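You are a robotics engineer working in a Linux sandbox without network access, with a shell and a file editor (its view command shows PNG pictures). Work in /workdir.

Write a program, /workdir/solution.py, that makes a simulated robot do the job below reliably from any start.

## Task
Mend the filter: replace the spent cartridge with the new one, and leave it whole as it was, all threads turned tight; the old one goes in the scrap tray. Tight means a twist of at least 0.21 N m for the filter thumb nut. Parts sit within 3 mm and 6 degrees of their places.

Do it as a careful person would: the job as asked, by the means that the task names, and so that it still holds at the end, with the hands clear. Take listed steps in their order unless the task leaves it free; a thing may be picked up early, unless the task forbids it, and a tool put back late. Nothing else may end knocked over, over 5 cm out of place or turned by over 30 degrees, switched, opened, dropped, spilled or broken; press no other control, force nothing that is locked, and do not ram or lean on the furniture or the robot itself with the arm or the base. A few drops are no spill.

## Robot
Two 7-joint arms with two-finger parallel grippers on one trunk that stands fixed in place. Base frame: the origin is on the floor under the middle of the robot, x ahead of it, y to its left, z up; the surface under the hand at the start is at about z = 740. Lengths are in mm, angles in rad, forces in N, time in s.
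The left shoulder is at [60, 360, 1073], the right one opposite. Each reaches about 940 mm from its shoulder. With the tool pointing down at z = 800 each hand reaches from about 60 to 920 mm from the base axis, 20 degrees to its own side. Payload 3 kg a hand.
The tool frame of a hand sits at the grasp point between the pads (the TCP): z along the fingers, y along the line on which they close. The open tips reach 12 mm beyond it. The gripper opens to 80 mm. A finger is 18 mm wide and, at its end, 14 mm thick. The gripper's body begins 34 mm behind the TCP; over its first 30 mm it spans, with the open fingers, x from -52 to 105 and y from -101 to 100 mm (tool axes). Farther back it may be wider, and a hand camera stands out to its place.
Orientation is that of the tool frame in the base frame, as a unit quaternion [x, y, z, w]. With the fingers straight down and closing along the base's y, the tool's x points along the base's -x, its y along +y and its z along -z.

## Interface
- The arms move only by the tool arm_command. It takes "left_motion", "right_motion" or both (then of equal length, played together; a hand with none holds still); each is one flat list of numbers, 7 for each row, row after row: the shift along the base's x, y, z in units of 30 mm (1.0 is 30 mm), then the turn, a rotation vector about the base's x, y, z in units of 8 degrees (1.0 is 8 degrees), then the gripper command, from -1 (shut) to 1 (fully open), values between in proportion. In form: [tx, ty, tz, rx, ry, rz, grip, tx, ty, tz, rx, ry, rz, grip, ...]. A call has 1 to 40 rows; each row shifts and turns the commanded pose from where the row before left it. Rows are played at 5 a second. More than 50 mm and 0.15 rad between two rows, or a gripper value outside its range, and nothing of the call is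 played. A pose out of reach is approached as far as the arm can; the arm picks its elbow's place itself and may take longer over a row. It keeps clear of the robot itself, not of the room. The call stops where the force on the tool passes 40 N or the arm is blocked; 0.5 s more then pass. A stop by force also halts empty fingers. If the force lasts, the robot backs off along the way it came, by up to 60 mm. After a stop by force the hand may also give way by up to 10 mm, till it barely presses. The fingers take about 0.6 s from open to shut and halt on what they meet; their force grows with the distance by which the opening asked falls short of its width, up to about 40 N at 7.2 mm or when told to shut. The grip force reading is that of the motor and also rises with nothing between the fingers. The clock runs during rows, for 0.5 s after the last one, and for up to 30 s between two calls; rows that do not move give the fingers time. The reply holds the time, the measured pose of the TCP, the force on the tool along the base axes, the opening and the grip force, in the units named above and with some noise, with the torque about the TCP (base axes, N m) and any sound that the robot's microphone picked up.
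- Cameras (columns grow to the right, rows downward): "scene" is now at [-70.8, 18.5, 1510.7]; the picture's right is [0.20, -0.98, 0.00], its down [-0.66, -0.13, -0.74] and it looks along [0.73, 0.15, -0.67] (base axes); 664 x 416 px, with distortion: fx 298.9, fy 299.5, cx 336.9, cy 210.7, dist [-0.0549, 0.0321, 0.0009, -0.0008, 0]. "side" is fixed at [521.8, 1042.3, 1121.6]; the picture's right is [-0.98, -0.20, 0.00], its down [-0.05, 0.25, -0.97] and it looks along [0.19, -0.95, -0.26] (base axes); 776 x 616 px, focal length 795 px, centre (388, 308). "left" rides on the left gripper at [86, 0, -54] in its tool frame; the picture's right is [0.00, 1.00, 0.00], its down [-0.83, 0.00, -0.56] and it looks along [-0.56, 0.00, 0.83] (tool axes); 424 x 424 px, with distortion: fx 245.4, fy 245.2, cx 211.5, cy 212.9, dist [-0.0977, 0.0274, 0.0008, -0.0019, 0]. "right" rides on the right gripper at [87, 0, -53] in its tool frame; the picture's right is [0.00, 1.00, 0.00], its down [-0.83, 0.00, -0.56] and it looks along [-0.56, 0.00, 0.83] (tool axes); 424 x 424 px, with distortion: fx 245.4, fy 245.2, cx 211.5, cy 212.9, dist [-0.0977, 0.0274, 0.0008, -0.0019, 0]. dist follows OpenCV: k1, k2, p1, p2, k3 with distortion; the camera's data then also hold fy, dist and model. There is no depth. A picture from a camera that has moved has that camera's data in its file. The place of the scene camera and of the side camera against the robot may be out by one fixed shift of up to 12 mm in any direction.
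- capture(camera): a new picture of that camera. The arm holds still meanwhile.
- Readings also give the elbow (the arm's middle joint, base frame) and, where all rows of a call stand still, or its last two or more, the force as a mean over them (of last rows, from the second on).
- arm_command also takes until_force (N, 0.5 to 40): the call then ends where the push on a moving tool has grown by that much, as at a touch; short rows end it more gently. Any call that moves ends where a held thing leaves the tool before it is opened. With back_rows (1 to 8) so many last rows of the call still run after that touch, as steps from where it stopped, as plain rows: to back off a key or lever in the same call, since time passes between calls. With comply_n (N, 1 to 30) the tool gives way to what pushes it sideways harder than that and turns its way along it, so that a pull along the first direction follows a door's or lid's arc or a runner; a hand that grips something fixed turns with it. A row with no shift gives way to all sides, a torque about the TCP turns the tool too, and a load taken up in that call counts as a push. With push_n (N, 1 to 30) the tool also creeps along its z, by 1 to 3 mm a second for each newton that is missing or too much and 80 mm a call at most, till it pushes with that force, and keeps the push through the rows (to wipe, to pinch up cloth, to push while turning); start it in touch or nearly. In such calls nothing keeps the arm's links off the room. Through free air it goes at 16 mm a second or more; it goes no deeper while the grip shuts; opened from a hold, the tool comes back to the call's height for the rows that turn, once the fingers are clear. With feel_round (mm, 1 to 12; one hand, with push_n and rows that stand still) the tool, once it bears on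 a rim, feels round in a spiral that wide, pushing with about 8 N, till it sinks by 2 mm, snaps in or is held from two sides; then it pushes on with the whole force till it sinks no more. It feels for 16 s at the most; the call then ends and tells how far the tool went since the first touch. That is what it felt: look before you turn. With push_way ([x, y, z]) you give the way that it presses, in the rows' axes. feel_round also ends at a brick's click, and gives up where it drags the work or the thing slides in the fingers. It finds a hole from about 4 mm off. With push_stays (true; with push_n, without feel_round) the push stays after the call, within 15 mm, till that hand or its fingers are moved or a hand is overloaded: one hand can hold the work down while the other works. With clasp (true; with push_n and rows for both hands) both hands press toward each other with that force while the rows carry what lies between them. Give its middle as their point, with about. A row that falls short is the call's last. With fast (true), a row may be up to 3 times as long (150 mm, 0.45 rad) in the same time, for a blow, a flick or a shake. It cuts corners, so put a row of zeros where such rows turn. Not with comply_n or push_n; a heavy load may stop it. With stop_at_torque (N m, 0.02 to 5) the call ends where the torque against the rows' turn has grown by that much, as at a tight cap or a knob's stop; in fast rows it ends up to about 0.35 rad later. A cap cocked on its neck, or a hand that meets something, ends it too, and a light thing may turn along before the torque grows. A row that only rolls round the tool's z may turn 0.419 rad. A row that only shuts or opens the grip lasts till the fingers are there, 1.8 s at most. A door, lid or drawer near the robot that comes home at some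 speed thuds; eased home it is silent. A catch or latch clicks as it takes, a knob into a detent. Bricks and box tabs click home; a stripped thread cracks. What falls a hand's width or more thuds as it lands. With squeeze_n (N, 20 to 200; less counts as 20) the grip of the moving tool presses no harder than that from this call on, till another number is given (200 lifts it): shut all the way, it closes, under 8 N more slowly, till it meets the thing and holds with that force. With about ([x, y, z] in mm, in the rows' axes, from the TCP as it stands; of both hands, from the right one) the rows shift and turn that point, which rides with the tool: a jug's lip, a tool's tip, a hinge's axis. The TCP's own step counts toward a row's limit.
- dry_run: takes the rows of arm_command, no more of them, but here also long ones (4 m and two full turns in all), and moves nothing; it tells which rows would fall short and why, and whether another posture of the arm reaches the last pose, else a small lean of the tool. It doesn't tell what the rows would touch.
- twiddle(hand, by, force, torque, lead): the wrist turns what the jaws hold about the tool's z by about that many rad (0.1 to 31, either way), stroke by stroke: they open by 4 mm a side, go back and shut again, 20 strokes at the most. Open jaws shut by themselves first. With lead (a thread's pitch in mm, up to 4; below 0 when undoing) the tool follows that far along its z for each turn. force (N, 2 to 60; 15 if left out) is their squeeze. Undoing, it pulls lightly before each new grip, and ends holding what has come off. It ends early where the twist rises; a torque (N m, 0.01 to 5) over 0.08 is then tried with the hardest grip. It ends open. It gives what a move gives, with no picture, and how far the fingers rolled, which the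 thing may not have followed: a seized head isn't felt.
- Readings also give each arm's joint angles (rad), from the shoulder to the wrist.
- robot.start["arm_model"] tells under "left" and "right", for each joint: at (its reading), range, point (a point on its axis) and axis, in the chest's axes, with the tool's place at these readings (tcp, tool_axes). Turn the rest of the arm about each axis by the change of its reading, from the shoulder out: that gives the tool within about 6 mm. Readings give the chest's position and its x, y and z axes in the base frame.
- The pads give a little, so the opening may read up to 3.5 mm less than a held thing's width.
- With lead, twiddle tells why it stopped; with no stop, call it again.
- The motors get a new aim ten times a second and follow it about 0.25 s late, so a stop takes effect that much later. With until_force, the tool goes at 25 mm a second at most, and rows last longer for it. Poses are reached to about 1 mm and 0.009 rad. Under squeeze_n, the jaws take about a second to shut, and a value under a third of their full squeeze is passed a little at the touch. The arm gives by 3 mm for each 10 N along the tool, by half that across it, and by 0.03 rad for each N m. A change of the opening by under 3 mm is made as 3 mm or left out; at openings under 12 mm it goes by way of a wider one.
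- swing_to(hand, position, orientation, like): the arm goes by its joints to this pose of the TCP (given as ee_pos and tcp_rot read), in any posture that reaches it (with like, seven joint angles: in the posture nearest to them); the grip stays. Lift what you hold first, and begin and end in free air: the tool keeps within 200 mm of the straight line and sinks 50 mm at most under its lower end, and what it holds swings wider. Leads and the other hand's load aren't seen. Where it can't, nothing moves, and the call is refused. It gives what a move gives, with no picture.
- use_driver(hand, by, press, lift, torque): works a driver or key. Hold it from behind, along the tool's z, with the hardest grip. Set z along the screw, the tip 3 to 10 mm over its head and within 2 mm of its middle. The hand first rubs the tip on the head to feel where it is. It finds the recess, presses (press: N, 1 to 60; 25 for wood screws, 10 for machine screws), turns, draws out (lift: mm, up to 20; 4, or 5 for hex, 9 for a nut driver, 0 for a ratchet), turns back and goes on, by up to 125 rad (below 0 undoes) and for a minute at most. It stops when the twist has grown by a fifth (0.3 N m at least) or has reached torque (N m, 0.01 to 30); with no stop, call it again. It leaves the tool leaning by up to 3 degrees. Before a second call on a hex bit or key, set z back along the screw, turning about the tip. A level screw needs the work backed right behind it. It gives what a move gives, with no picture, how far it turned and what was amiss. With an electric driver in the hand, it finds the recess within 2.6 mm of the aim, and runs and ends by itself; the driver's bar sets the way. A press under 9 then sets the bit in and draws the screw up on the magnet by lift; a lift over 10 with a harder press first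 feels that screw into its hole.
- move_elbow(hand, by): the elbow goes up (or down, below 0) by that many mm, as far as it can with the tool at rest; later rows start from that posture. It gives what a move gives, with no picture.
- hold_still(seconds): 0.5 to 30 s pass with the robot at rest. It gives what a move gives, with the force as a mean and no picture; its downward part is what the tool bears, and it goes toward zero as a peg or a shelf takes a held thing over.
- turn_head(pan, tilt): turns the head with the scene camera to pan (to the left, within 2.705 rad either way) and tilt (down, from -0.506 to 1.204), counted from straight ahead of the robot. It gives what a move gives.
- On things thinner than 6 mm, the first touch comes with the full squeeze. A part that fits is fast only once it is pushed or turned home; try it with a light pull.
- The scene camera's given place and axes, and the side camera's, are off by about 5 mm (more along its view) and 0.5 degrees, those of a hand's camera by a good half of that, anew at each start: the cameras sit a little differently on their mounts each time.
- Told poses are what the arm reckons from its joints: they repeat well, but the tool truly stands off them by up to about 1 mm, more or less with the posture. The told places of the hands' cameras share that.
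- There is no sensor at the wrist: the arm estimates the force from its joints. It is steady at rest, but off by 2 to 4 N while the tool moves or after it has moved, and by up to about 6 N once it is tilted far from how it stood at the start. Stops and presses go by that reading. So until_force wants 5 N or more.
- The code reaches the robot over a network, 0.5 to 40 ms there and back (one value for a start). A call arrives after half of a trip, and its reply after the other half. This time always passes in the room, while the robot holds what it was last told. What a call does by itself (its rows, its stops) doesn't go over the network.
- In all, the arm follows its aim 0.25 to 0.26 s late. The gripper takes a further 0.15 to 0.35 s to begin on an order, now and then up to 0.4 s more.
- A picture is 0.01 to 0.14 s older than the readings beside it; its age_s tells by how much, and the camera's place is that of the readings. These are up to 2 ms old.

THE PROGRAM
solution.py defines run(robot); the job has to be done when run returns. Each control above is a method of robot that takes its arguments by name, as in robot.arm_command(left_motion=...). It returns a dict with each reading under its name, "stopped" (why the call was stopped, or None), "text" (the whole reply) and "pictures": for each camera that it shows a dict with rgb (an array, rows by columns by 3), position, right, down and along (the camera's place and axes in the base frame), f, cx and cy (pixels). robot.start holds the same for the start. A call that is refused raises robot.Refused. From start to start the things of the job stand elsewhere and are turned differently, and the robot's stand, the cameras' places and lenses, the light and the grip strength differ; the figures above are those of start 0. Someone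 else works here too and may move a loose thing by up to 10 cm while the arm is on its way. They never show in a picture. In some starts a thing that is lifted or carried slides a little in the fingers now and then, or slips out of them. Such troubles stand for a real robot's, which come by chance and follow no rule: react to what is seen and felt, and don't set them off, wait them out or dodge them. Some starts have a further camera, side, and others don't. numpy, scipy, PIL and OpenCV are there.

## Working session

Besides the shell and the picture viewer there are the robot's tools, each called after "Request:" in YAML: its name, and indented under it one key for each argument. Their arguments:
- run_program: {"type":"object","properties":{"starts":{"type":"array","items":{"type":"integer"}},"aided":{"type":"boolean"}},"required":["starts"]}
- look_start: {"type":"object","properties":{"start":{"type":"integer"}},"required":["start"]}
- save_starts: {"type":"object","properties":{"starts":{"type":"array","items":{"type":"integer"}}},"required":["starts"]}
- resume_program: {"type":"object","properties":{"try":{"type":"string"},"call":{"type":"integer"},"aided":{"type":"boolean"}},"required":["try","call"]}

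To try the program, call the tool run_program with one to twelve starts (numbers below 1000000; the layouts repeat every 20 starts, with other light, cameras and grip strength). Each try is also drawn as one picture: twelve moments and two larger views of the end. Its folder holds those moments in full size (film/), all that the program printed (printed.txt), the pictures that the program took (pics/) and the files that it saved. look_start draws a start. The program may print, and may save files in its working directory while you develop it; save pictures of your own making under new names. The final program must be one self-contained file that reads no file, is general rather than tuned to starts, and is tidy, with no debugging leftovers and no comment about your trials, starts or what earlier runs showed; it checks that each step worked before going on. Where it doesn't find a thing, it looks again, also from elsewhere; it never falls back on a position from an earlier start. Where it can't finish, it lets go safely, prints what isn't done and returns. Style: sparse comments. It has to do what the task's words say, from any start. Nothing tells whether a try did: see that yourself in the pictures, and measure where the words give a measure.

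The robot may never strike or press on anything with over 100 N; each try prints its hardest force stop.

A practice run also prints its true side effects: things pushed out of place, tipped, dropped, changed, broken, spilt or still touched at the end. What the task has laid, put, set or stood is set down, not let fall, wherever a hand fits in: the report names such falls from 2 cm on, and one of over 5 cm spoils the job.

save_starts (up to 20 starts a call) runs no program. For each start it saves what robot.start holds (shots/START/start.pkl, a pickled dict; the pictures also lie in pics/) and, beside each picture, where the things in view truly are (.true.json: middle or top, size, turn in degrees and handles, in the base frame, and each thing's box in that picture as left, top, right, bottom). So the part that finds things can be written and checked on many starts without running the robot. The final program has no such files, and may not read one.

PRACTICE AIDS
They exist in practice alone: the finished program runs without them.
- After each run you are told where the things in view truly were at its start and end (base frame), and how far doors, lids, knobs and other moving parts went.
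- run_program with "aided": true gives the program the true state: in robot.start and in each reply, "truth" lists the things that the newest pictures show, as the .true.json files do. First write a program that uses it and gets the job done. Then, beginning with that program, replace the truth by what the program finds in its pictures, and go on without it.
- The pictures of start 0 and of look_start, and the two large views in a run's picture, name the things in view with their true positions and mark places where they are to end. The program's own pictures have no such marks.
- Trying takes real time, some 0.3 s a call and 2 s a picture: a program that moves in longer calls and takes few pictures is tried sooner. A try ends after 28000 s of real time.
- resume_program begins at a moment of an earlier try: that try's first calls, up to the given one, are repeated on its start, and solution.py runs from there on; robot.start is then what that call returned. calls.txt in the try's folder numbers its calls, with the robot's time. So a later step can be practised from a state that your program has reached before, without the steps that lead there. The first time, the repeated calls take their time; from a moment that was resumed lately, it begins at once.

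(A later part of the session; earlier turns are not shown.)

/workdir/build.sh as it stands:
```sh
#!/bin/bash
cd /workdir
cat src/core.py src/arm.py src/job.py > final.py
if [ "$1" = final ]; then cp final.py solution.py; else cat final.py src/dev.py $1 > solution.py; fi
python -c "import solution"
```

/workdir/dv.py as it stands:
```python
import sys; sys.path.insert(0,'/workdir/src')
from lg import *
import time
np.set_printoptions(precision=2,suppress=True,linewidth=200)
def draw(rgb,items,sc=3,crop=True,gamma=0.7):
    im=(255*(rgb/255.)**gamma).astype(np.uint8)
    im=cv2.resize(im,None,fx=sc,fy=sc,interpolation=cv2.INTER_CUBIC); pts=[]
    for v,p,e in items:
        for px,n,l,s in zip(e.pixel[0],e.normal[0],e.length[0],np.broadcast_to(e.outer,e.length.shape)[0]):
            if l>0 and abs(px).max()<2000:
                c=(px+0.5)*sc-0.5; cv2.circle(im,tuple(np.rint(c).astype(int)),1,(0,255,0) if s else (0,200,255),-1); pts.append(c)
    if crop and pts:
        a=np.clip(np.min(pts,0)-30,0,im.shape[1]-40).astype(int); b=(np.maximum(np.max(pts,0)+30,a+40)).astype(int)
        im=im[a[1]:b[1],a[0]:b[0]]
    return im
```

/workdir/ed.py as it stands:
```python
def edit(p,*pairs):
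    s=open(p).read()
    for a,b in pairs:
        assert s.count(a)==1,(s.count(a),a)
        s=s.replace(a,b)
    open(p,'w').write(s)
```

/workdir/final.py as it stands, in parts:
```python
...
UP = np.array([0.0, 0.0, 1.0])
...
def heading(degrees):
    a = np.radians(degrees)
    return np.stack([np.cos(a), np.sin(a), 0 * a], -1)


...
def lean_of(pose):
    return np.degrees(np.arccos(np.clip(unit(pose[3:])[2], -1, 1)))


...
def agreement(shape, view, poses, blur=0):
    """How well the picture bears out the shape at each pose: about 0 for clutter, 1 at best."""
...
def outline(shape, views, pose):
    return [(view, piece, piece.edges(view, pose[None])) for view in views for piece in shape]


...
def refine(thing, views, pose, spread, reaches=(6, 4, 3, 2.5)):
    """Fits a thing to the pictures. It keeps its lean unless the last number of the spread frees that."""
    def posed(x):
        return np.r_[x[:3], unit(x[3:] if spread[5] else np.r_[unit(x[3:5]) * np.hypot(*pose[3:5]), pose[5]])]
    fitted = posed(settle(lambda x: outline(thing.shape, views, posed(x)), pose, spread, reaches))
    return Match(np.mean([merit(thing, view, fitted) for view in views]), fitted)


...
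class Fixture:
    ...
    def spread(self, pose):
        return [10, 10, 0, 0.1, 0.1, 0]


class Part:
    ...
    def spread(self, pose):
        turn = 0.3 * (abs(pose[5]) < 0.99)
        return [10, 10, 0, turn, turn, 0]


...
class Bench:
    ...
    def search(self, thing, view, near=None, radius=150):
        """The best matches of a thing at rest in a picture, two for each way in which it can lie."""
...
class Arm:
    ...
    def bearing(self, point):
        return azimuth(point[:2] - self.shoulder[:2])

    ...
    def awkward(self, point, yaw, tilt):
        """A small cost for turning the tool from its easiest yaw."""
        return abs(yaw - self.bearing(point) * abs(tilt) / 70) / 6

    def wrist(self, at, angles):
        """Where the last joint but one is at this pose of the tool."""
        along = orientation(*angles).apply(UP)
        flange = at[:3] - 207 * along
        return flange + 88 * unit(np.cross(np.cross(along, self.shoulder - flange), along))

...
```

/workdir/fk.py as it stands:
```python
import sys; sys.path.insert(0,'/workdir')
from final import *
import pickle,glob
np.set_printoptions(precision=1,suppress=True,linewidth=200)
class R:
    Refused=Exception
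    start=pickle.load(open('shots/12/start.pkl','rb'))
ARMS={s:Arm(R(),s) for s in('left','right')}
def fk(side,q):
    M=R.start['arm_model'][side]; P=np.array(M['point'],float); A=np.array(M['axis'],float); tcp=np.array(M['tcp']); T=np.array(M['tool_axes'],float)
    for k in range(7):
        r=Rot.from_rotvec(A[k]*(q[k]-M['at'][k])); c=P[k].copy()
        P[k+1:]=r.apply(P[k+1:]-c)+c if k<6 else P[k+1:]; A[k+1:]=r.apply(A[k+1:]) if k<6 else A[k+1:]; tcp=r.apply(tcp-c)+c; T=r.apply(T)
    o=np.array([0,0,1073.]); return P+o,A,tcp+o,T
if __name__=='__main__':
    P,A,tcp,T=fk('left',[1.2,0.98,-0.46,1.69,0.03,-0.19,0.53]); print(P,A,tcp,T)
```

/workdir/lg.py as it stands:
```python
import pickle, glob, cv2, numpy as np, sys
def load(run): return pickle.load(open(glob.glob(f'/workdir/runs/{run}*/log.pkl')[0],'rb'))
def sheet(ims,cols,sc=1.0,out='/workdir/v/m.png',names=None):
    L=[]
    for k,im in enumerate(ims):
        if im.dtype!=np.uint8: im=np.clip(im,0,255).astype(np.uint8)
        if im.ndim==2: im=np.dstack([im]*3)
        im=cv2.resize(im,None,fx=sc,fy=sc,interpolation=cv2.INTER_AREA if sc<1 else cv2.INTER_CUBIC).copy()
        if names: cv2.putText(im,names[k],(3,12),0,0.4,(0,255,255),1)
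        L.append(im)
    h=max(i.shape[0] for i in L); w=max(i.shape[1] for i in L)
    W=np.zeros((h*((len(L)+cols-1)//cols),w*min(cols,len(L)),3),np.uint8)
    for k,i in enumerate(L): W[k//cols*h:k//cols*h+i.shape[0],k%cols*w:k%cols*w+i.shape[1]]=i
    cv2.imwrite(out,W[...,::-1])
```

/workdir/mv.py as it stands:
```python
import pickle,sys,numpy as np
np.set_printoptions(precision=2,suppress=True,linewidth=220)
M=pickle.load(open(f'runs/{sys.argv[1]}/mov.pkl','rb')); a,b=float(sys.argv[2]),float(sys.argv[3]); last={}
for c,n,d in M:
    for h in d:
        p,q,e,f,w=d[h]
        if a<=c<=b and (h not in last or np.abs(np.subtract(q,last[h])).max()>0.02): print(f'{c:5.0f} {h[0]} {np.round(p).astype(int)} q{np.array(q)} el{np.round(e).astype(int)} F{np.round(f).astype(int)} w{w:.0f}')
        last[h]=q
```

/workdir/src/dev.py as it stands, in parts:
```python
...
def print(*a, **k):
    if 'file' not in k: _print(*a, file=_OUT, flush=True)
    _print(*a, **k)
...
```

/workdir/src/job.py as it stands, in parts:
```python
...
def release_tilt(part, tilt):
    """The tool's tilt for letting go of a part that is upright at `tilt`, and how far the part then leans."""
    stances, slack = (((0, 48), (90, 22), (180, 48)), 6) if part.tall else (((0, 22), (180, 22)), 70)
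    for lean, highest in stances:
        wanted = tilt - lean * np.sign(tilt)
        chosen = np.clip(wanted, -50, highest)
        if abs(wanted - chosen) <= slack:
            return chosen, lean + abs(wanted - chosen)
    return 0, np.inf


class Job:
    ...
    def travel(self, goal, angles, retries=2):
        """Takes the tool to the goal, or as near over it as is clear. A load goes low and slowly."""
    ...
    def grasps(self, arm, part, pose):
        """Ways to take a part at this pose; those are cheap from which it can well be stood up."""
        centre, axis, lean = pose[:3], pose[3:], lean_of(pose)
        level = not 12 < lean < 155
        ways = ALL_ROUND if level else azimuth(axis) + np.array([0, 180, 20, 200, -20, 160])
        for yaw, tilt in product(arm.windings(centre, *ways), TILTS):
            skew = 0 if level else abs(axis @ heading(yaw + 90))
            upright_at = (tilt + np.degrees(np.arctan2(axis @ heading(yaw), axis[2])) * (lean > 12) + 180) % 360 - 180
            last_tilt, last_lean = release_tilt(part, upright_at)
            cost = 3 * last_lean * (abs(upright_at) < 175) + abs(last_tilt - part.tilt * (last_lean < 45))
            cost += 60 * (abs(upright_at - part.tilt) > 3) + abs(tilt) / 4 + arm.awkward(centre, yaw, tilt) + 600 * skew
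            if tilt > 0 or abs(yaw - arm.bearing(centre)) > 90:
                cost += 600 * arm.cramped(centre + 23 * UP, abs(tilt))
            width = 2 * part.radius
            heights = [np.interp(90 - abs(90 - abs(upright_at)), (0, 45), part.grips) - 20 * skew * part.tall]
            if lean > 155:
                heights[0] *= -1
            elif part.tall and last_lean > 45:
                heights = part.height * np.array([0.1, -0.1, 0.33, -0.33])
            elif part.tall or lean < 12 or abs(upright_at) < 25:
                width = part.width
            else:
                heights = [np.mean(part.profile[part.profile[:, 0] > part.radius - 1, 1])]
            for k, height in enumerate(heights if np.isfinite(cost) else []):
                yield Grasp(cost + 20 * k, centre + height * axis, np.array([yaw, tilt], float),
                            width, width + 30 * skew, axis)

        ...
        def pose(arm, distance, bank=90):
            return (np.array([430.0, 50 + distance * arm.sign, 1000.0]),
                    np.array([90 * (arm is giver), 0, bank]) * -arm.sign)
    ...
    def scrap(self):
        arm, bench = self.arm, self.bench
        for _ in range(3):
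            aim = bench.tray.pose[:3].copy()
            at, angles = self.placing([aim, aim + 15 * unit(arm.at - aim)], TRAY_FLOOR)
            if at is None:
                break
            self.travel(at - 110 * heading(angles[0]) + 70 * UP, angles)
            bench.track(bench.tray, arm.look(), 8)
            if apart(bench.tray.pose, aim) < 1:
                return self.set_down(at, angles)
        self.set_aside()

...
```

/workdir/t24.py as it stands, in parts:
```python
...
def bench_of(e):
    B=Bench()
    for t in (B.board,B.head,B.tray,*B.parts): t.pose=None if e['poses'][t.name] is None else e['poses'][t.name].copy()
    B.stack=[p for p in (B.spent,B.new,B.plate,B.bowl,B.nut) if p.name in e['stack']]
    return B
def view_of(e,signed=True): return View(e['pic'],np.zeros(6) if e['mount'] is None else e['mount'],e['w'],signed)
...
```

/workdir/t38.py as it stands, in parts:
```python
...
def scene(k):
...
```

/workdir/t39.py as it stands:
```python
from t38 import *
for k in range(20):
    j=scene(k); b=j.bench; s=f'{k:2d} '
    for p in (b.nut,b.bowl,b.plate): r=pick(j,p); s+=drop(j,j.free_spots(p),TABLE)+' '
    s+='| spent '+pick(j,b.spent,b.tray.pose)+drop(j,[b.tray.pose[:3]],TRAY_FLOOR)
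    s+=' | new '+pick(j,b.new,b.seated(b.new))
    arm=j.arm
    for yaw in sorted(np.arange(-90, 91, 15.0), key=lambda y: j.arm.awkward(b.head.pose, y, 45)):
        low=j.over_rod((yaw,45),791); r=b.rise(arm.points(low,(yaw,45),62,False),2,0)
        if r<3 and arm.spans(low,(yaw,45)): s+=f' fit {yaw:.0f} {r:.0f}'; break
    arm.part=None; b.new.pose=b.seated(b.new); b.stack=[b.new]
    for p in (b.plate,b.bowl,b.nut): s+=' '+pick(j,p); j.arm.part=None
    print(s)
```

```bash
cd /workdir; grep -v "height_on_rod\|dry:" runs/034_start124/dev.txt | cut -c1-210 | awk 'NR>5' | head -32; for s in 125 126 121; do echo == $s; grep -n "spent\|Setback\|placing\|stop:\|new cart" runs/034_start$s/dev.txt | cut -c1-190; done
```

```text
[   266] lower   above 8.7 z 900.7 F [ 0.2 -0.1  1.5]
[   269] examine_rod #14 True bowl [639.5 125.  839.5] lean 0 az 0 head [639.5 125. ]
[   269] choose_grasp   left [639.5 125.  876. ] [0. 0.] open 80
[   275] placing   [375.5 157.3 825. ] [ 0.  -0.1]
[   291] lower   above 7.2 z 824.2 F [-0.6 -0.5  1. ]
[   304] examine_rod #18 True pressure plate [639.6 125.6 874. ] lean 0 az 0 head [639.6 125.6]
[   304] choose_grasp   left [639.6 125.6 886. ] [0. 0.] open 50
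[   309] placing   [474.7 -78.8 760.2] [0.  0.1]
[   325] lower   above 8.0 z 760.2 F [0.2 0.5 0. ]
[   338] examine_rod #22 True spent cartridge [639.5 125.6 828.5] lean 0 az 0 head [639.5 125.6]
[   338] choose_grasp   left [639.5 125.6 856.4] [-15.  45.] open 68
[   344] placing   [596.2 291.5 818.3] [30. 45.]
[   355]   stop: arm_command stopped in row 15 (left hand): the arm was blocked (forearm on something outside); the commanded pose is now the measured one [598.0, 294.6, 835.2] [-0.6, -0.9, -1.6] []
Setback: stopped in row 15 (left hand): the arm was blocked (forearm on something outside); the commanded pose is now the measured one
[   359] placing   [ 481.3 -243.7  805.3] [-30.  45.]
[   379] lower   above 8.1 z 805.4 F [-1.  -0.2  0.2]
[   383] ELBOW left [ 103.   68. 1213.] [ 194.  119. 1248.]
[   398] weigh   0.47 lean 0
[   405] weigh   0.47 lean 0
[   405] examine #29 True spent cartridge [ 480.3 -243.   777.5] lean 0 az 0
[   405] choose_grasp   left [ 480.3 -243.   801. ] [-30.  45.] open 68
[   414] placing   [596.2 291.6 813.9] [-15.   45.1]
[   441] lower   above 8.1 z 814.0 F [-0.2  0.3 -0.3]
[   444] ELBOW left [ 124.   51. 1156.] [ 216.  255. 1340.]
[   451] ELBOW left [-147.  292. 1316.] [-149.  340. 1323.]
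[   462] weigh   0.79 lean 0
[   462] examine #35 True spent cartridge [597.7 291.3 790.5] lean 0 az 0
[   475] weigh   0.84 lean 0
[   475] examine #38 True new cartridge [643.9 -72.3 786.5] lean 0 az 0
[   475] ELBOW left [ 312.  251. 1250.] [ 303.  241. 1256.]
[   479] choose_grasp   left [643.9 -72.3 810. ] [-15.  45.] open 68
[   495] check_hold   [19.9 -0.  19.8] 45.0
== 125
5:[   170]   stop: twiddle it has come off its thread and is still held [727.6, 64.0, 914.1] [0.6, -0.7, -0.7] []
6:[   230] placing   [526.7  52.1 754.5] [0.  0.4]
12:[   275] placing   [ 478.6 -116.8  824.6] [ 0.  -0.1]
18:[   310] placing   [519.9 141.9 760. ] [0.  0.1]
22:[   334] examine_rod #22 True spent cartridge [727.3  63.3 828.5] lean 0 az 0 head [727.3  63.3]
24:[   341] placing   [676.1 261.  818.3] [ 0.  44.9]
30:[   396] examine #29 True spent cartridge [653.2 240.9 790.5] lean 0 az 0
32:[   405] examine #32 True new cartridge [631.9 -70.5 786.5] lean 0 az 0
40:[   454] examine_rod #41 True new cartridge [727.3  63.4 828.5] lean 0 az 0 head [727.3  63.4]
47:[   487]   stop: arm_command stopped in row 3 (left hand): it sank and bears again, or is held from two sides; the commanded pose is now the measured one [727.5, 64.4, 884.8] [0.7, -1.5, 
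68:[   749]   stop: twiddle the twist at the wrist rose to the torque asked for [727.4, 63.5, 906.2] [0.2, -0.3, 0.1] []
74:[   821] examine #78 True spent cartridge [653.7 241.2 790.5] lean 0 az 0
75:The filter has its new cartridge and is tight; the spent one is in the scrap tray.
== 126
5:[   196]   stop: twiddle it has come off its thread and is still held [716.7, -9.0, 914.6] [1.6, 0.0, -1.1] []
6:[   242] placing   [ 466.4 -115.6  754.5] [ 0.  -0.3]
12:[   287] placing   [499.4  48.8 824.8] [0.  0.1]
18:[   321] placing   [471.9 199.4 760.1] [0.  0.1]
22:[   356] examine_rod #22 True spent cartridge [716.4  -9.4 828.5] lean 0 az 0 head [716.4  -9.4]
24:[   362] placing   [644.  166.8 818.3] [-15.   44.9]
30:[   419] examine #29 True spent cartridge [642.5 196.9 790.5] lean 0 az 0
32:[   432] examine #32 True new cartridge [ 553.8 -252.6  786.5] lean 0 az 0
39:[   485] examine_rod #41 True new cartridge [716.5  -9.6 828.5] lean 0 az 0 head [716.5  -9.6]
64:[   777]   stop: twiddle the twist at the wrist rose to the torque asked for [716.2, -9.2, 905.1] [1.3, 0.1, -0.6] []
70:[   850] examine #77 True spent cartridge [642.5 196.5 790.5] lean 0 az 0
71:The filter has its new cartridge and is tight; the spent one is in the scrap tray.
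== 121
5:[   185]   stop: twiddle it has come off its thread and is still held [663.1, 43.5, 917.5] [-2.7, -0.1, -0.8] []
6:[   232] placing   [413.2  -5.6 754.5] [ 0. -0.]
12:[   277] placing   [477.3 142.7 824.8] [0.  0.1]
18:[   310] placing   [381.1 -94.8 760. ] [0.  0.1]
22:[   340] examine_rod #22 True spent cartridge [663.7  42.9 828.5] lean 0 az 0 head [663.7  42.9]
27:[   346] placing   [615.5 236.8 818.5] [15.  45.2]
33:[   395] examine #27 True spent cartridge [615.7 237.1 790.5] lean 0 az 0
38:[   424] examine #33 True new cartridge [ 631.6 -117.3  786.5] lean 0 az 0
41:[   437]   stop: arm_command stopped in row 29 (left hand): the held thing left the tool; the commanded pose is now the measured one [523.2, 71.5, 971.2] [-2.2, 0.2, 0.5] ['heard: thud']
42:Setback: the new cartridge slipped out
46:[   458] examine #39 True new cartridge [484.6  32.7 761. ] lean 90 az 143
50:[   471] placing   [ 474.6 -232.2  763.4] [ 0. -0.]
54:[   533] examine #51 True new cartridge [ 466.5 -249.1  761. ] lean 90 az 0
62:[   596] examine_rod #60 True new cartridge [663.4  42.8 828.5] lean 0 az 0 head [663.4  42.8]
86:[   763]   stop: arm_command stopped in row 3 (left hand): it sank and bears again, or is held from two sides; the commanded pose is now the measured one [662.4, 42.8, 909.2] [3.7, -2.0, 
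91:[   928]   stop: twiddle the twist at the wrist rose to the torque asked for [662.4, 43.0, 901.1] [-1.3, 0.3, 0.0] []
98:[  1000] examine #97 True spent cartridge [615.3 237.6 790.5] lean 0 az 0
99:The filter has its new cartridge and is tight; the spent one is in the scrap tray.
```

```bash
cd /workdir && python mv.py 034_start124 338 358; sed -n 23,31p runs/034_start125/dev.txt | cut -c1-170;  python mv.py 034_start125 341 396;  sed -n 23,31p runs/034_start126/dev.txt | cut -c1-170; python mv.py 034_start126 362 419; cat > t60.py <<'E'
from lg import *
ims=[];names=[]
for run in ('034_start125','034_start126'):
    L=load(run)
    for i in range(22,28): ims.append(L[i]['pic']['rgb']); names.append(f"{run[4:]} {i} {L[i]['clock']:.0f} {L[i]['tag'][:14]}")
sheet(ims,6,0.75,names=names)
E
python t60.py
```

```text
  340 l [640 126 901] q[ 0.96  0.54 -0.65  2.34 -0.32 -0.45  0.6 ] el[ 226  210 1310] F[-1 -1  0] w68
  342 l [639 126 856] q[ 0.92  0.67 -0.6   2.3  -0.28 -0.54  0.61] el[ 248  189 1278] F[-1  1  2] w68
  346 l [640 127 990] q[ 1.06  0.28 -0.74  2.37 -0.3  -0.24  0.48] el[ 180  258 1359] F[-1  1 -2] w42
  352 l [502 237 895] q[ 1.94  0.77 -1.27  2.77  0.43 -0.1   0.94] el[  48  110 1283] F[ 0 -1 -1] w42
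  355 l [596 292 839] q[ 1.3   0.82 -0.94  2.52  0.27 -0.29  0.91] el[ 196  124 1254] F[-2  0 -1] w42
[   334] choose_grasp   left [727.3  63.3 856.4] [-15.  45.] open 68
[   341] placing   [676.1 261.  818.3] [ 0.  44.9]
[   362] lower   above 8.2 z 818.5 F [ 0.6 -0.9  1.2]
[   365] ELBOW left [ 209.  114. 1228.] [ 257.  209. 1285.]
[   372] SWING left ([329.9, 340.2, 1149.4], [2.18, 1.274, -2.522, 2.597, 0.604, 1.724, -0.649])
[   391] weigh   0.47 lean 0
[   396] weigh   0.82 lean 0
[   396] examine #29 True spent cartridge [653.2 240.9 790.5] lean 0 az 0
[   405] weigh   0.83 lean 0
  343 l [728  63 990] q[ 0.65  0.48 -0.32  1.96 -0.51 -0.06  0.68] el[ 246  250 1318] F[ 1 -1 -1] w42
  352 l [567 262 888] q[ 1.64  0.76 -1.22  2.4   2.49  0.31 -1.68] el[ 122  117 1283] F[ 0 -1 -1] w42
  356 l [676 261 838] q[ 1.26  0.99 -0.99  2.04  2.4   0.34 -1.53] el[ 215  107 1210] F[-1 -1  0] w42
  360 l [676 261 818] q[ 1.25  1.04 -0.98  2.02  2.45  0.36 -1.54] el[ 218  101 1193] F[1 0 2] w42
  364 l [676 261 858] q[ 1.27  0.93 -1.01  2.06  2.34  0.32 -1.51] el[ 210  113 1226] F[ 0 -1 -1] w68
  365 l [676 261 861] q[ 1.27  0.93 -1.    2.05  2.32  0.3  -1.5 ] el[ 209  114 1228] F[ 0 -2 -1] w68
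  367 l [676 261 862] q[ 0.85  0.65 -0.62  1.93  2.78  0.07 -2.3 ] el[ 257  209 1285] F[ 0 -1  1] w68
  372 l [ 330  340 1149] q[ 2.18  1.27 -2.52  2.6   0.6   1.72 -0.65] el[ -62  101 1229] F[1 0 0] w68
  379 l [ 330  340 1150] q[ 0.07 -0.95 -0.    2.65  0.    1.44  0.07] el[-148  375 1325] F[ 3 -2  0] w68
  384 l [ 527   61 1109] q[ 0.18 -0.01  0.39  1.98 -0.    1.17  0.57] el[ 127  316 1389] F[2 0 0] w80
  389 l [700 261 953] q[-0.02  0.43  0.19  1.8  -0.1   0.92  0.21] el[ 265  348 1327] F[ 0  0 -1] w80
  391 l [642 262 878] q[-0.01  0.4   0.18  2.07 -0.12  0.67  0.25] el[ 258  347 1332] F[1 0 0] w80
  393 l [700 262 953] q[-0.01  0.43  0.18  1.8  -0.09  0.93  0.21] el[ 265  348 1327] F[ 0 -1 -1] w80
[   356] choose_grasp   left [716.4  -9.4 856.4] [-15.  45.] open 68
[   362] placing   [644.  166.8 818.3] [-15.   44.9]
[   384] lower   above 8.4 z 818.7 F [-1.2  2.   0.4]
[   387] ELBOW left [ 145.   77. 1213.] [ 228.  193. 1298.]
[   394] SWING left ([330.0, 339.4, 1149.3], [2.178, 1.279, -2.522, 2.597, 0.607, 1.726, -0.653])
[   414] weigh   0.48 lean 0
[   419] weigh   0.75 lean 0
[   419] examine #29 True spent cartridge [642.5 196.9 790.5] lean 0 az 0
[   432] weigh   0.82 lean 0
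  364 l [716  -9 990] q[ 0.81  0.54 -0.39  1.85 -0.56  0.02  0.84] el[ 240  216 1305] F[ 0  2 -1] w41
  374 l [539 197 888] q[ 1.87  0.86 -1.31  2.5   2.42  0.5  -1.62] el[  60   94 1263] F[-2  1 -1] w41
  378 l [644 167 838] q[ 1.51  1.06 -1.09  2.12  2.4   0.52 -1.52] el[ 150   70 1193] F[-3  1 -1] w41
  382 l [645 168 818] q[ 1.49  1.11 -1.07  2.1   2.44  0.53 -1.53] el[ 155   66 1179] F[-1  2  1] w41
  386 l [644 167 858] q[ 1.53  1.01 -1.12  2.14  2.33  0.5  -1.5 ] el[ 146   76 1210] F[1 1 0] w67
  389 l [644 167 862] q[ 0.97  0.59 -0.58  2.    2.64  0.14 -2.28] el[ 228  193 1298] F[0 1 0] w67
  394 l [ 330  339 1149] q[ 2.18  1.28 -2.52  2.6   0.61  1.73 -0.65] el[ -62  100 1228] F[ 2  1 -1] w67
  401 l [ 330  340 1150] q[ 0.08 -0.95 -0.01  2.65 -0.01  1.44  0.08] el[-148  378 1324] F[ 1 -1  1] w67
  406 l [ 468  -28 1108] q[ 0.23  0.03  0.53  1.94 -0.01  1.18  0.78] el[ 128  301 1387] F[0 2 1] w80
  412 l [668 166 953] q[ 0.03  0.41  0.31  1.84 -0.15  0.92  0.4 ] el[ 258  329 1331] F[1 1 0] w80
  414 l [612 166 877] q[ 0.02  0.4   0.33  2.09 -0.21  0.67  0.48] el[ 255  330 1333] F[ 0 -1  0] w80
  416 l [670 166 953] q[ 0.01  0.42  0.33  1.84 -0.17  0.91  0.42] el[ 259  331 1330] F[ 1  1 -1] w80
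```

View /workdir/v/m.png

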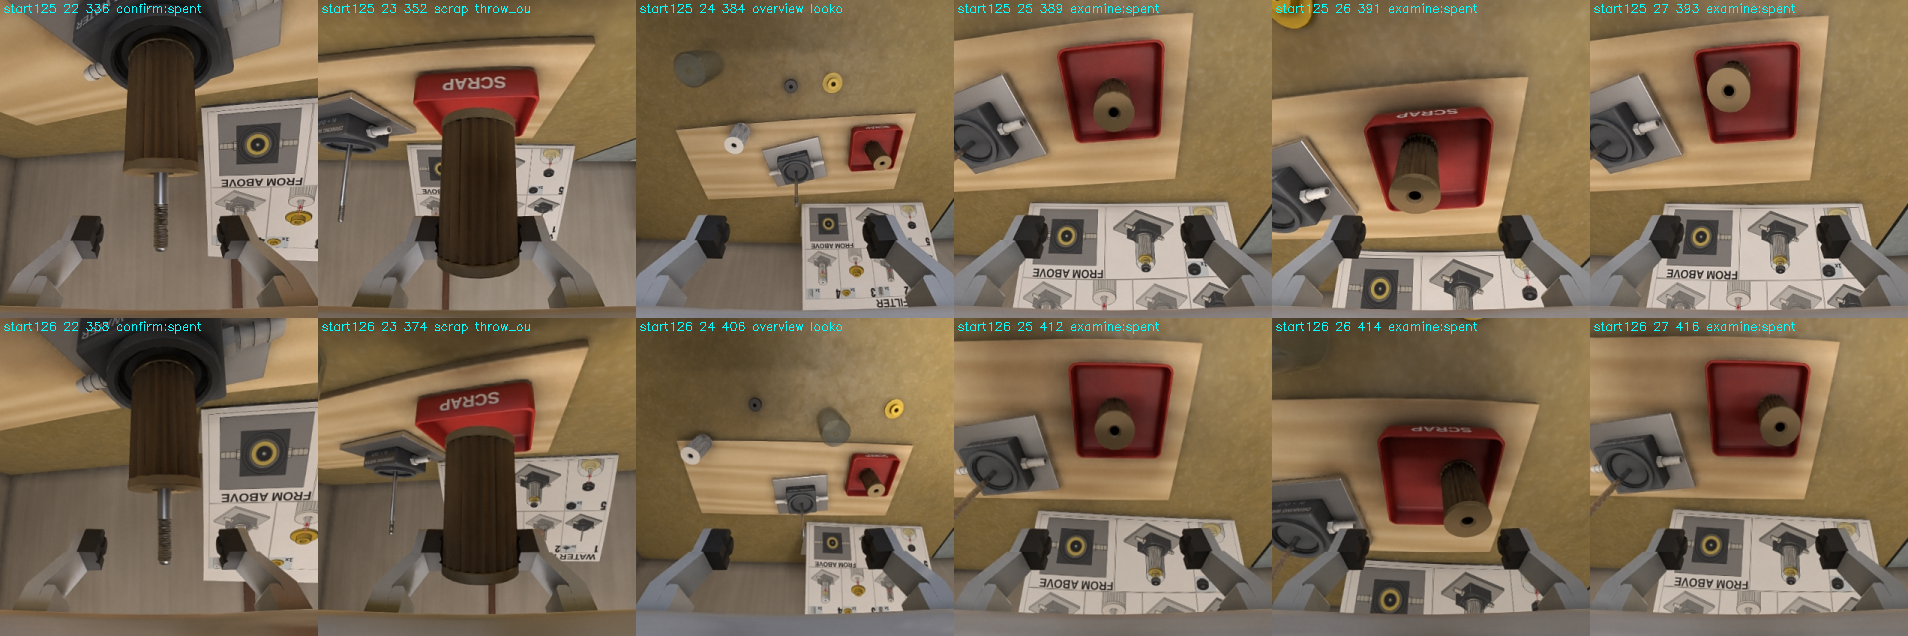

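```bash
cd /workdir && cat > t61.py <<'E'
from fk import *
from lg import load
def bulge(side,q):
    P,A,tcp,T=fk(side,q); s=-1 if side=='left' else 1
    return P[4],A[5],P[3],tcp
M=pickle.load(open('runs/034_start124/mov.pkl','rb'))
for c,n,d in M:
    if 351<c<357:
        q=d['left'][1]; w,a,e,t=bulge('left',q); print(round(c),q,'wrist',w,'axis',a.round(2).tolist(),'elbow',e,'model',ARMS['left'].wrist(np.array(d['left'][0]),(30,45)))
L=load('034_start124'); 
for i in (23,24,25): print(L[i]['clock'],L[i]['poses']['bowl'],L[i]['poses']['thumb nut'])
a=ARMS['left']
from t38 import scene
for k in range(20):
    j=scene(k); at=np.r_[j.bench.tray.pose[:2],818]
    def ex(at,tilt):
        reach = a.wrist(at, (a.bearing(at), tilt)) - a.shoulder; span = np.linalg.norm(reach)
        return tilt-(np.degrees(np.arccos(-reach[2] / span) - np.arccos(min(span / 786 + 60.6 / span, 1))) - 12)
    print(k,at[:2],[round(ex(at,t)) for t in (45,40,35,30)],'rod',round(ex(np.r_[j.bench.head.pose[:2],852],45)),end=' | ' if k%2==0 else '\n')
E
python t61.py
```

```text
352 [1.941, 0.771, -1.274, 2.768, 0.431, -0.103, 0.939] wrist [ 307.1  205.3 1003.8] axis [0.19, 0.79, 0.58] elbow [  47.5  110.1 1282.8] model [ 316.9  227.  1023.4]
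355 [1.297, 0.819, -0.941, 2.517, 0.272, -0.295, 0.909] wrist [402.  259.9 948.1] axis [0.18, 0.81, 0.56] elbow [ 195.5  123.9 1253.3] model [407.7 276.6 961.4]
351.5 [375.8 158.3 787.6  -0.    0.    1. ] [470.9  10.1 749.7   0.    0.    1. ]
389.1 [375.8 158.3 787.6  -0.    0.    1. ] [470.9  10.1 749.7   0.    0.    1. ]
395.2 [375.8 158.3 787.6  -0.    0.    1. ] [470.9  10.1 749.7   0.    0.    1. ]
0 [639. 322.] [40, 32, 24, 16] rod 23 | 1 [614. 239.] [41, 34, 26, 17] rod 25
2 [590. 231.] [44, 36, 28, 20] rod 27 | 3 [644. 245.] [38, 30, 22, 14] rod 28
4 [595. 292.] [45, 37, 29, 20] rod 31 | 5 [675. 261.] [35, 27, 19, 11] rod 19
6 [643. 174.] [36, 28, 20, 13] rod 16 | 7 [619. 174.] [39, 31, 23, 15] rod 27
8 [653. 232.] [37, 29, 21, 13] rod 24 | 9 [591. 160.] [41, 33, 25, 17] rod 19
10 [664. 237.] [35, 28, 20, 12] rod 25 | 11 [700. 257.] [31, 24, 16, 9] rod 20
12 [607. 117.] [38, 30, 22, 14] rod 18 | 13 [708. 286.] [31, 23, 16, 8] rod 17
14 [604. 203.] [41, 34, 26, 18] rod 27 | 15 [602. 153.] [40, 32, 24, 16] rod 22
16 [639. 140.] [35, 27, 20, 12] rod 13 | 17 [649. 311.] [38, 31, 23, 15] rod 22
18 [581. 176.] [43, 35, 27, 19] rod 23 | 19 [596. 236.] [43, 36, 27, 19] rod 25
```

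```bash
cd /workdir && cat > e5.py <<'E'
from ed import edit
edit('src/job.py',
("stances, slack = (((0, 48), (90, 22), (180, 48)), 6) if part.tall","stances, slack = (((0, 35), (90, 22), (180, 35)), 11) if part.tall"),
("""            cost = 3 * last_lean * (abs(upright_at) < 175) + abs(last_tilt - part.tilt * (last_lean < 45))
            cost += 60 * (abs(upright_at - part.tilt) > 3) + abs(tilt) / 4 + arm.awkward(centre, yaw, tilt) + 600 * skew
""","""            cost = abs(tilt) / 4 + arm.awkward(centre, yaw, tilt) + 600 * skew
            if abs(upright_at - part.tilt) > 3:
                cost += 60 + 3 * last_lean * (abs(upright_at) < 175) + abs(last_tilt - part.tilt * (last_lean < 45))
"""),
("""            self.travel(at - 110 * heading(angles[0]) + 70 * UP, angles)
""","""            self.travel(at + 85 * UP, np.minimum(angles, (np.inf, 20)))
"""))
E
python e5.py; ./build.sh; python t39.py 2>&1 | cut -c1-230 | tail -24; python t53.py 2>&1 | cut -c1-200 | tail -32
```

```text
 0 [524, 35] [509, 199] [431, 57] | spent l[-15, 45][639, 322][0, 35] | new l[-30, 45] fit -15 -0 l[0, 0] l[0, 0] l[0, 0]
 1 [410, -2] [473, 146] [379, -91] | spent l[-15, 45][614, 239][0, 35] | new l[-15, 45] fit -15 -5 l[0, 0] l[0, 0] l[0, 0]
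 2 [445, -71] [448, 123] [443, -161] | spent l[-15, 45][590, 231][0, 35] | new l[-30, 45] fit -15 -7 l[0, 0] l[0, 0] l[0, 0]
 3 [436, 70] [395, -137] [471, 173] | spent l[-15, 45][644, 245][0, 35] | new l[-30, 45] fit -15 -7 l[0, 0] l[0, 0] l[0, 0]
 4 [433, 112] [475, -110] [429, 202] | spent l[-15, 45][595, 292][0, 35] | new l[-30, 45] fit -15 -7 l[0, 0] l[0, 0] l[0, 0]
 5 [544, 142] [472, -118] [520, 50] | spent l[-15, 45][675, 261][0, 35] | new l[-15, 45] fit -15 -7 l[0, 0] l[0, 0] l[0, 0]
 6 [468, -113] [501, 51] [474, 216] | spent l[-15, 45][643, 174][-15, 35] | new l[-30, 45] fit -15 -6 l[0, 0] l[0, 0] l[0, 0]
 7 [440, 97] [412, -171] [401, 10] | spent l[-15, 45][619, 174][-15, 35] | new l[-30, 45] fit -15 -7 l[0, 0] l[0, 0] l[0, 0]
 8 [498, -65] [478, 130] [410, -15] | spent l[-15, 45][653, 232][0, 35] | new l[-30, 45] fit -15 -5 l[0, 0] l[0, 0] l[0, 0]
 9 [461, 38] [418, 185] [374, 1] | spent r[15, 45][591, 160][15, 35] | new r[-6, -45] fit 15 1 r[0, 0] r[0, 0] r[0, 0]
10 [474, -72] [470, 95] [464, 248] | spent l[-15, 45][664, 237][0, 35] | new l[-30, 45] fit -15 -4 l[0, 0] l[0, 0] l[0, 0]
11 [526, 122] [546, -147] [523, 33] | spent l[-15, 45][700, 257][0, 35] | new l[-15, 45] fit -15 -7 l[0, 0] l[0, 0] l[0, 0]
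12 [459, 14] [361, -145] [434, 105] | spent l[-30, 45][607, 117][-15, 35] | new l[-30, 45] fit -30 -7 l[0, 0] l[0, 0] l[0, 0]
13 [558, -13] [564, 150] [469, 19] | spent l[-15, 45][708, 286][0, 35] | new l[-30, 45] fit -15 -7 l[0, 0] l[0, 0] l[0, 0]
14 [465, -162] [435, 92] [405, -72] | spent l[-15, 45][604, 203][-15, 35] | new l[-30, 45] fit -15 -7 l[0, 0] l[0, 0] l[0, 0]
15 [456, -104] [430, 75] [455, -194] | spent l[-15, 45][602, 153][-15, 35] | new l[-30, 45] fit -15 -7 l[0, 0] l[0, 0] l[0, 0]
16 [484, -143] [505, 22] [467, 186] | spent l[-30, 45][639, 140][-15, 35] | new l[-30, 45] fit -30 -0 l[0, 0] l[0, 0] l[0, 0]
17 [406, 63] [503, 193] [401, -26] | spent l[-15, 45][649, 311][0, 35] | new l[-15, 45] fit -15 0 l[0, 0] l[0, 0] l[0, 0]
18 [470, -111] [453, 52] [450, -204] | spent l[-15, 45][581, 176][-15, 35] | new l[-30, 45] fit -15 -7 l[0, 0] l[0, 0] l[0, 0]
19 [469, 56] [482, -137] [432, 144] | spent l[-15, 45][596, 236][0, 35] | new l[-15, 45] fit -15 -7 l[0, 0] l[0, 0] l[0, 0]
Counter({'new 1': 101, 'bowl1': 69, 'new 2': 54, 'bowl2': 48, 'bowl3': 24, 'bowl4': 14, 'bowl2!': 5, 'new 2!': 2, 'new 3': 1, 'new 3!': 1, 'new 1!': 1})
bowl4 17 bowl [607 149] 90 az115: l[-65, 0] >[502, 178][-150, 0] l[29, -45] >[489, -76][-30, 35] l[0, 0] >[502, 178][0, 8] l[0, 0]
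new 3! 1 new  [557  31] 90 az-143: l[36, 35] >[445, 296][-75, -50] r[75, 35] ! >[466, -258][-30, 35] l[-45, 45]
bowl4 1 bowl [385 102] 90 az86: l[-93, 0] >[473, 146][-225, 0] l[-45, -45] >[468, -153][-30, 35] l[0, 0] >[473, 146][0, 8] l[0, 0]
bowl2! 6 bowl [476  55] 90 az-169: l[10, 35]! >[501, 51][-30, -50] l[0, 0]
bowl4 8 bowl [471 112] 90 az-171: l[9, 0] >[476, 101][-165, 0] l[15, -45] >[508, 129][-15, 35] l[0, 0] >[476, 101][0, 9] l[0, 0]
bowl2! 13 bowl [550 188] 90 az79: l[-100, 35]! >[564, 150][-15, -50] l[0, 0]
bowl4 14 bowl [419  25] 90 az-157: l[23, 0] >[405, -12][-150, 0] l[29, -45] >[405, -12][-30, 35] l[0, 0] >[405, -12][0, 8] l[0, 0]
bowl4 17 bowl [578 147] 90 az115: l[-65, 0] >[502, 178][-150, 0] l[29, -45] >[489, -76][-30, 35] l[0, 0] >[502, 178][0, 8] l[0, 0]
new 2! 16 new  [ 625 -260] 90 az-169: r[11, 35]! >[431, -281][15, -50] l[-60, 45]
bowl4 1 bowl [493 185] 90 az106: l[-74, -50] >[473, 146][-225, -50] l[-45, -45] >[468, -153][-30, 35] l[0, 0] >[473, 146][0, 8] l[0, 0]
bowl4 13 bowl [638 150] 90 az61: l[61, 0] >[564, 150][-45, 0] l[-45, -45] >[564, 150][-15, 35] l[0, 0] >[564, 150][0, 9] l[0, 0]
bowl2! 14 bowl [561  89] 90 az-141: l[-161, -50]! >[405, -12][-30, 35] l[0, 0]
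bowl4 1 bowl [454  69] 90 az145: l[-34, 0] >[473, 146][-225, 0] l[-45, -45] >[468, -153][-30, 35] l[0, 0] >[473, 146][0, 8] l[0, 0]
bowl4 13 bowl [660 119] 90 az84: l[84, -35] >[564, 150][-45, -35] l[-45, -45] >[564, 150][-15, 35] l[0, 0] >[564, 150][0, 9] l[0, 0]
bowl4 1 bowl [457  63] 90 az165: l[-15, 0] >[473, 146][-225, 0] l[-45, -45] >[468, -153][-30, 35] l[0, 0] >[473, 146][0, 8] l[0, 0]
bowl4 14 bowl [477 123] 90 az106: l[-74, 0] >[405, -12][-150, 0] l[29, -45] >[405, -12][-30, 35] l[0, 0] >[405, -12][0, 8] l[0, 0]
new 2! 1 new  [531 -47] 90 az-114: r[66, 35]! >[466, -228][15, -50] l[-30, 45]
bowl2! 6 bowl [ 566 -114] 90 az-140: r[39, 35]! >[436, -277][15, -50] r[0, 0]
bowl4 14 bowl [427  67] 90 az-47: l[-46, 0] >[405, -12][30, 0] l[29, -45] >[405, -12][-30, 35] l[0, 0] >[405, -12][0, 8] l[0, 0]
new 1! 13 new  [ 697 -133] 90 az4: r[184, -45]!
bowl4 1 bowl [471 131] 90 az15: l[14, 0] >[473, 146][-45, 0] l[-45, -45] >[468, -153][-30, 35] l[0, 0] >[473, 146][0, 8] l[0, 0]
bowl2! 13 bowl [545 146] 90 az-140: l[40, 35]! >[564, 150][-15, -50] l[0, 0]
bowl4 17 bowl [605 173] 90 az110: l[-70, 0] >[502, 178][-150, 0] l[29, -45] >[489, -76][-30, 35] l[0, 0] >[502, 178][0, 8] l[0, 0]
```

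```bash
cd /workdir && cat > t62.py <<'E'
from t24 import *
L=load('034_start124'); ims=[];names=[]
for i in range(24,29):
    e=L[i]; B=bench_of(e); v=view_of(e); p=B.spent; pose=np.r_[480.3,-243.,777.5,UP]
    m=refine(p,[v],pose,p.spread(pose)); p.pose=None
    print(i,e['tag'][:10],round(m.score,2),round(agreement(p.shape,v,m.pose)[0],2),m.pose[:3],[(round(x.score,2),x.pose[:3].round().tolist(),round(lean_of(x.pose))) for x in B.search(p,v)][:3])
    ims.append(e['pic']['rgb']); names.append(str(i))
    if i in (25,26): ims.append(draw(e['pic']['rgb'],outline(p.shape,[v],m.pose),3)); names.append('')
sheet(ims,4,1.0,names=names)
E
python t62.py | sed 's/np.float64//g'
```

```text
24 overview l 0.56 0.56 [ 483.4  -248.61  777.5 ] [((0.6), [490.0, -264.0, 761.0], 90), ((0.56), [483.0, -249.0, 778.0], 0), ((0.5), [479.0, -239.0, 778.0], 0)]
25 examine:sp 0.51 0.51 [ 481.72 -242.67  777.5 ] [((0.5), [482.0, -243.0, 778.0], 0), ((0.33), [489.0, -226.0, 761.0], 90), ((0.16), [469.0, -247.0, 778.0], 0)]
26 examine:sp 0.49 0.49 [ 481.76 -244.71  777.5 ] [((0.49), [482.0, -245.0, 778.0], 0), ((0.36), [495.0, -261.0, 761.0], 90), ((0.33), [549.0, -227.0, 761.0], 90)]
27 examine:sp 0.5 0.5 [ 481.72 -242.93  777.5 ] [((0.5), [482.0, -243.0, 778.0], 0), ((0.34), [490.0, -227.0, 761.0], 90), ((0.17), [464.0, -240.0, 778.0], 0)]
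28 examine:sp 0.42 0.44 [ 479.59 -245.31  777.5 ] [((0.41), [480.0, -249.0, 778.0], 0), ((0.38), [483.0, -266.0, 761.0], 90), ((0.34), [463.0, -250.0, 761.0], 90)]
```

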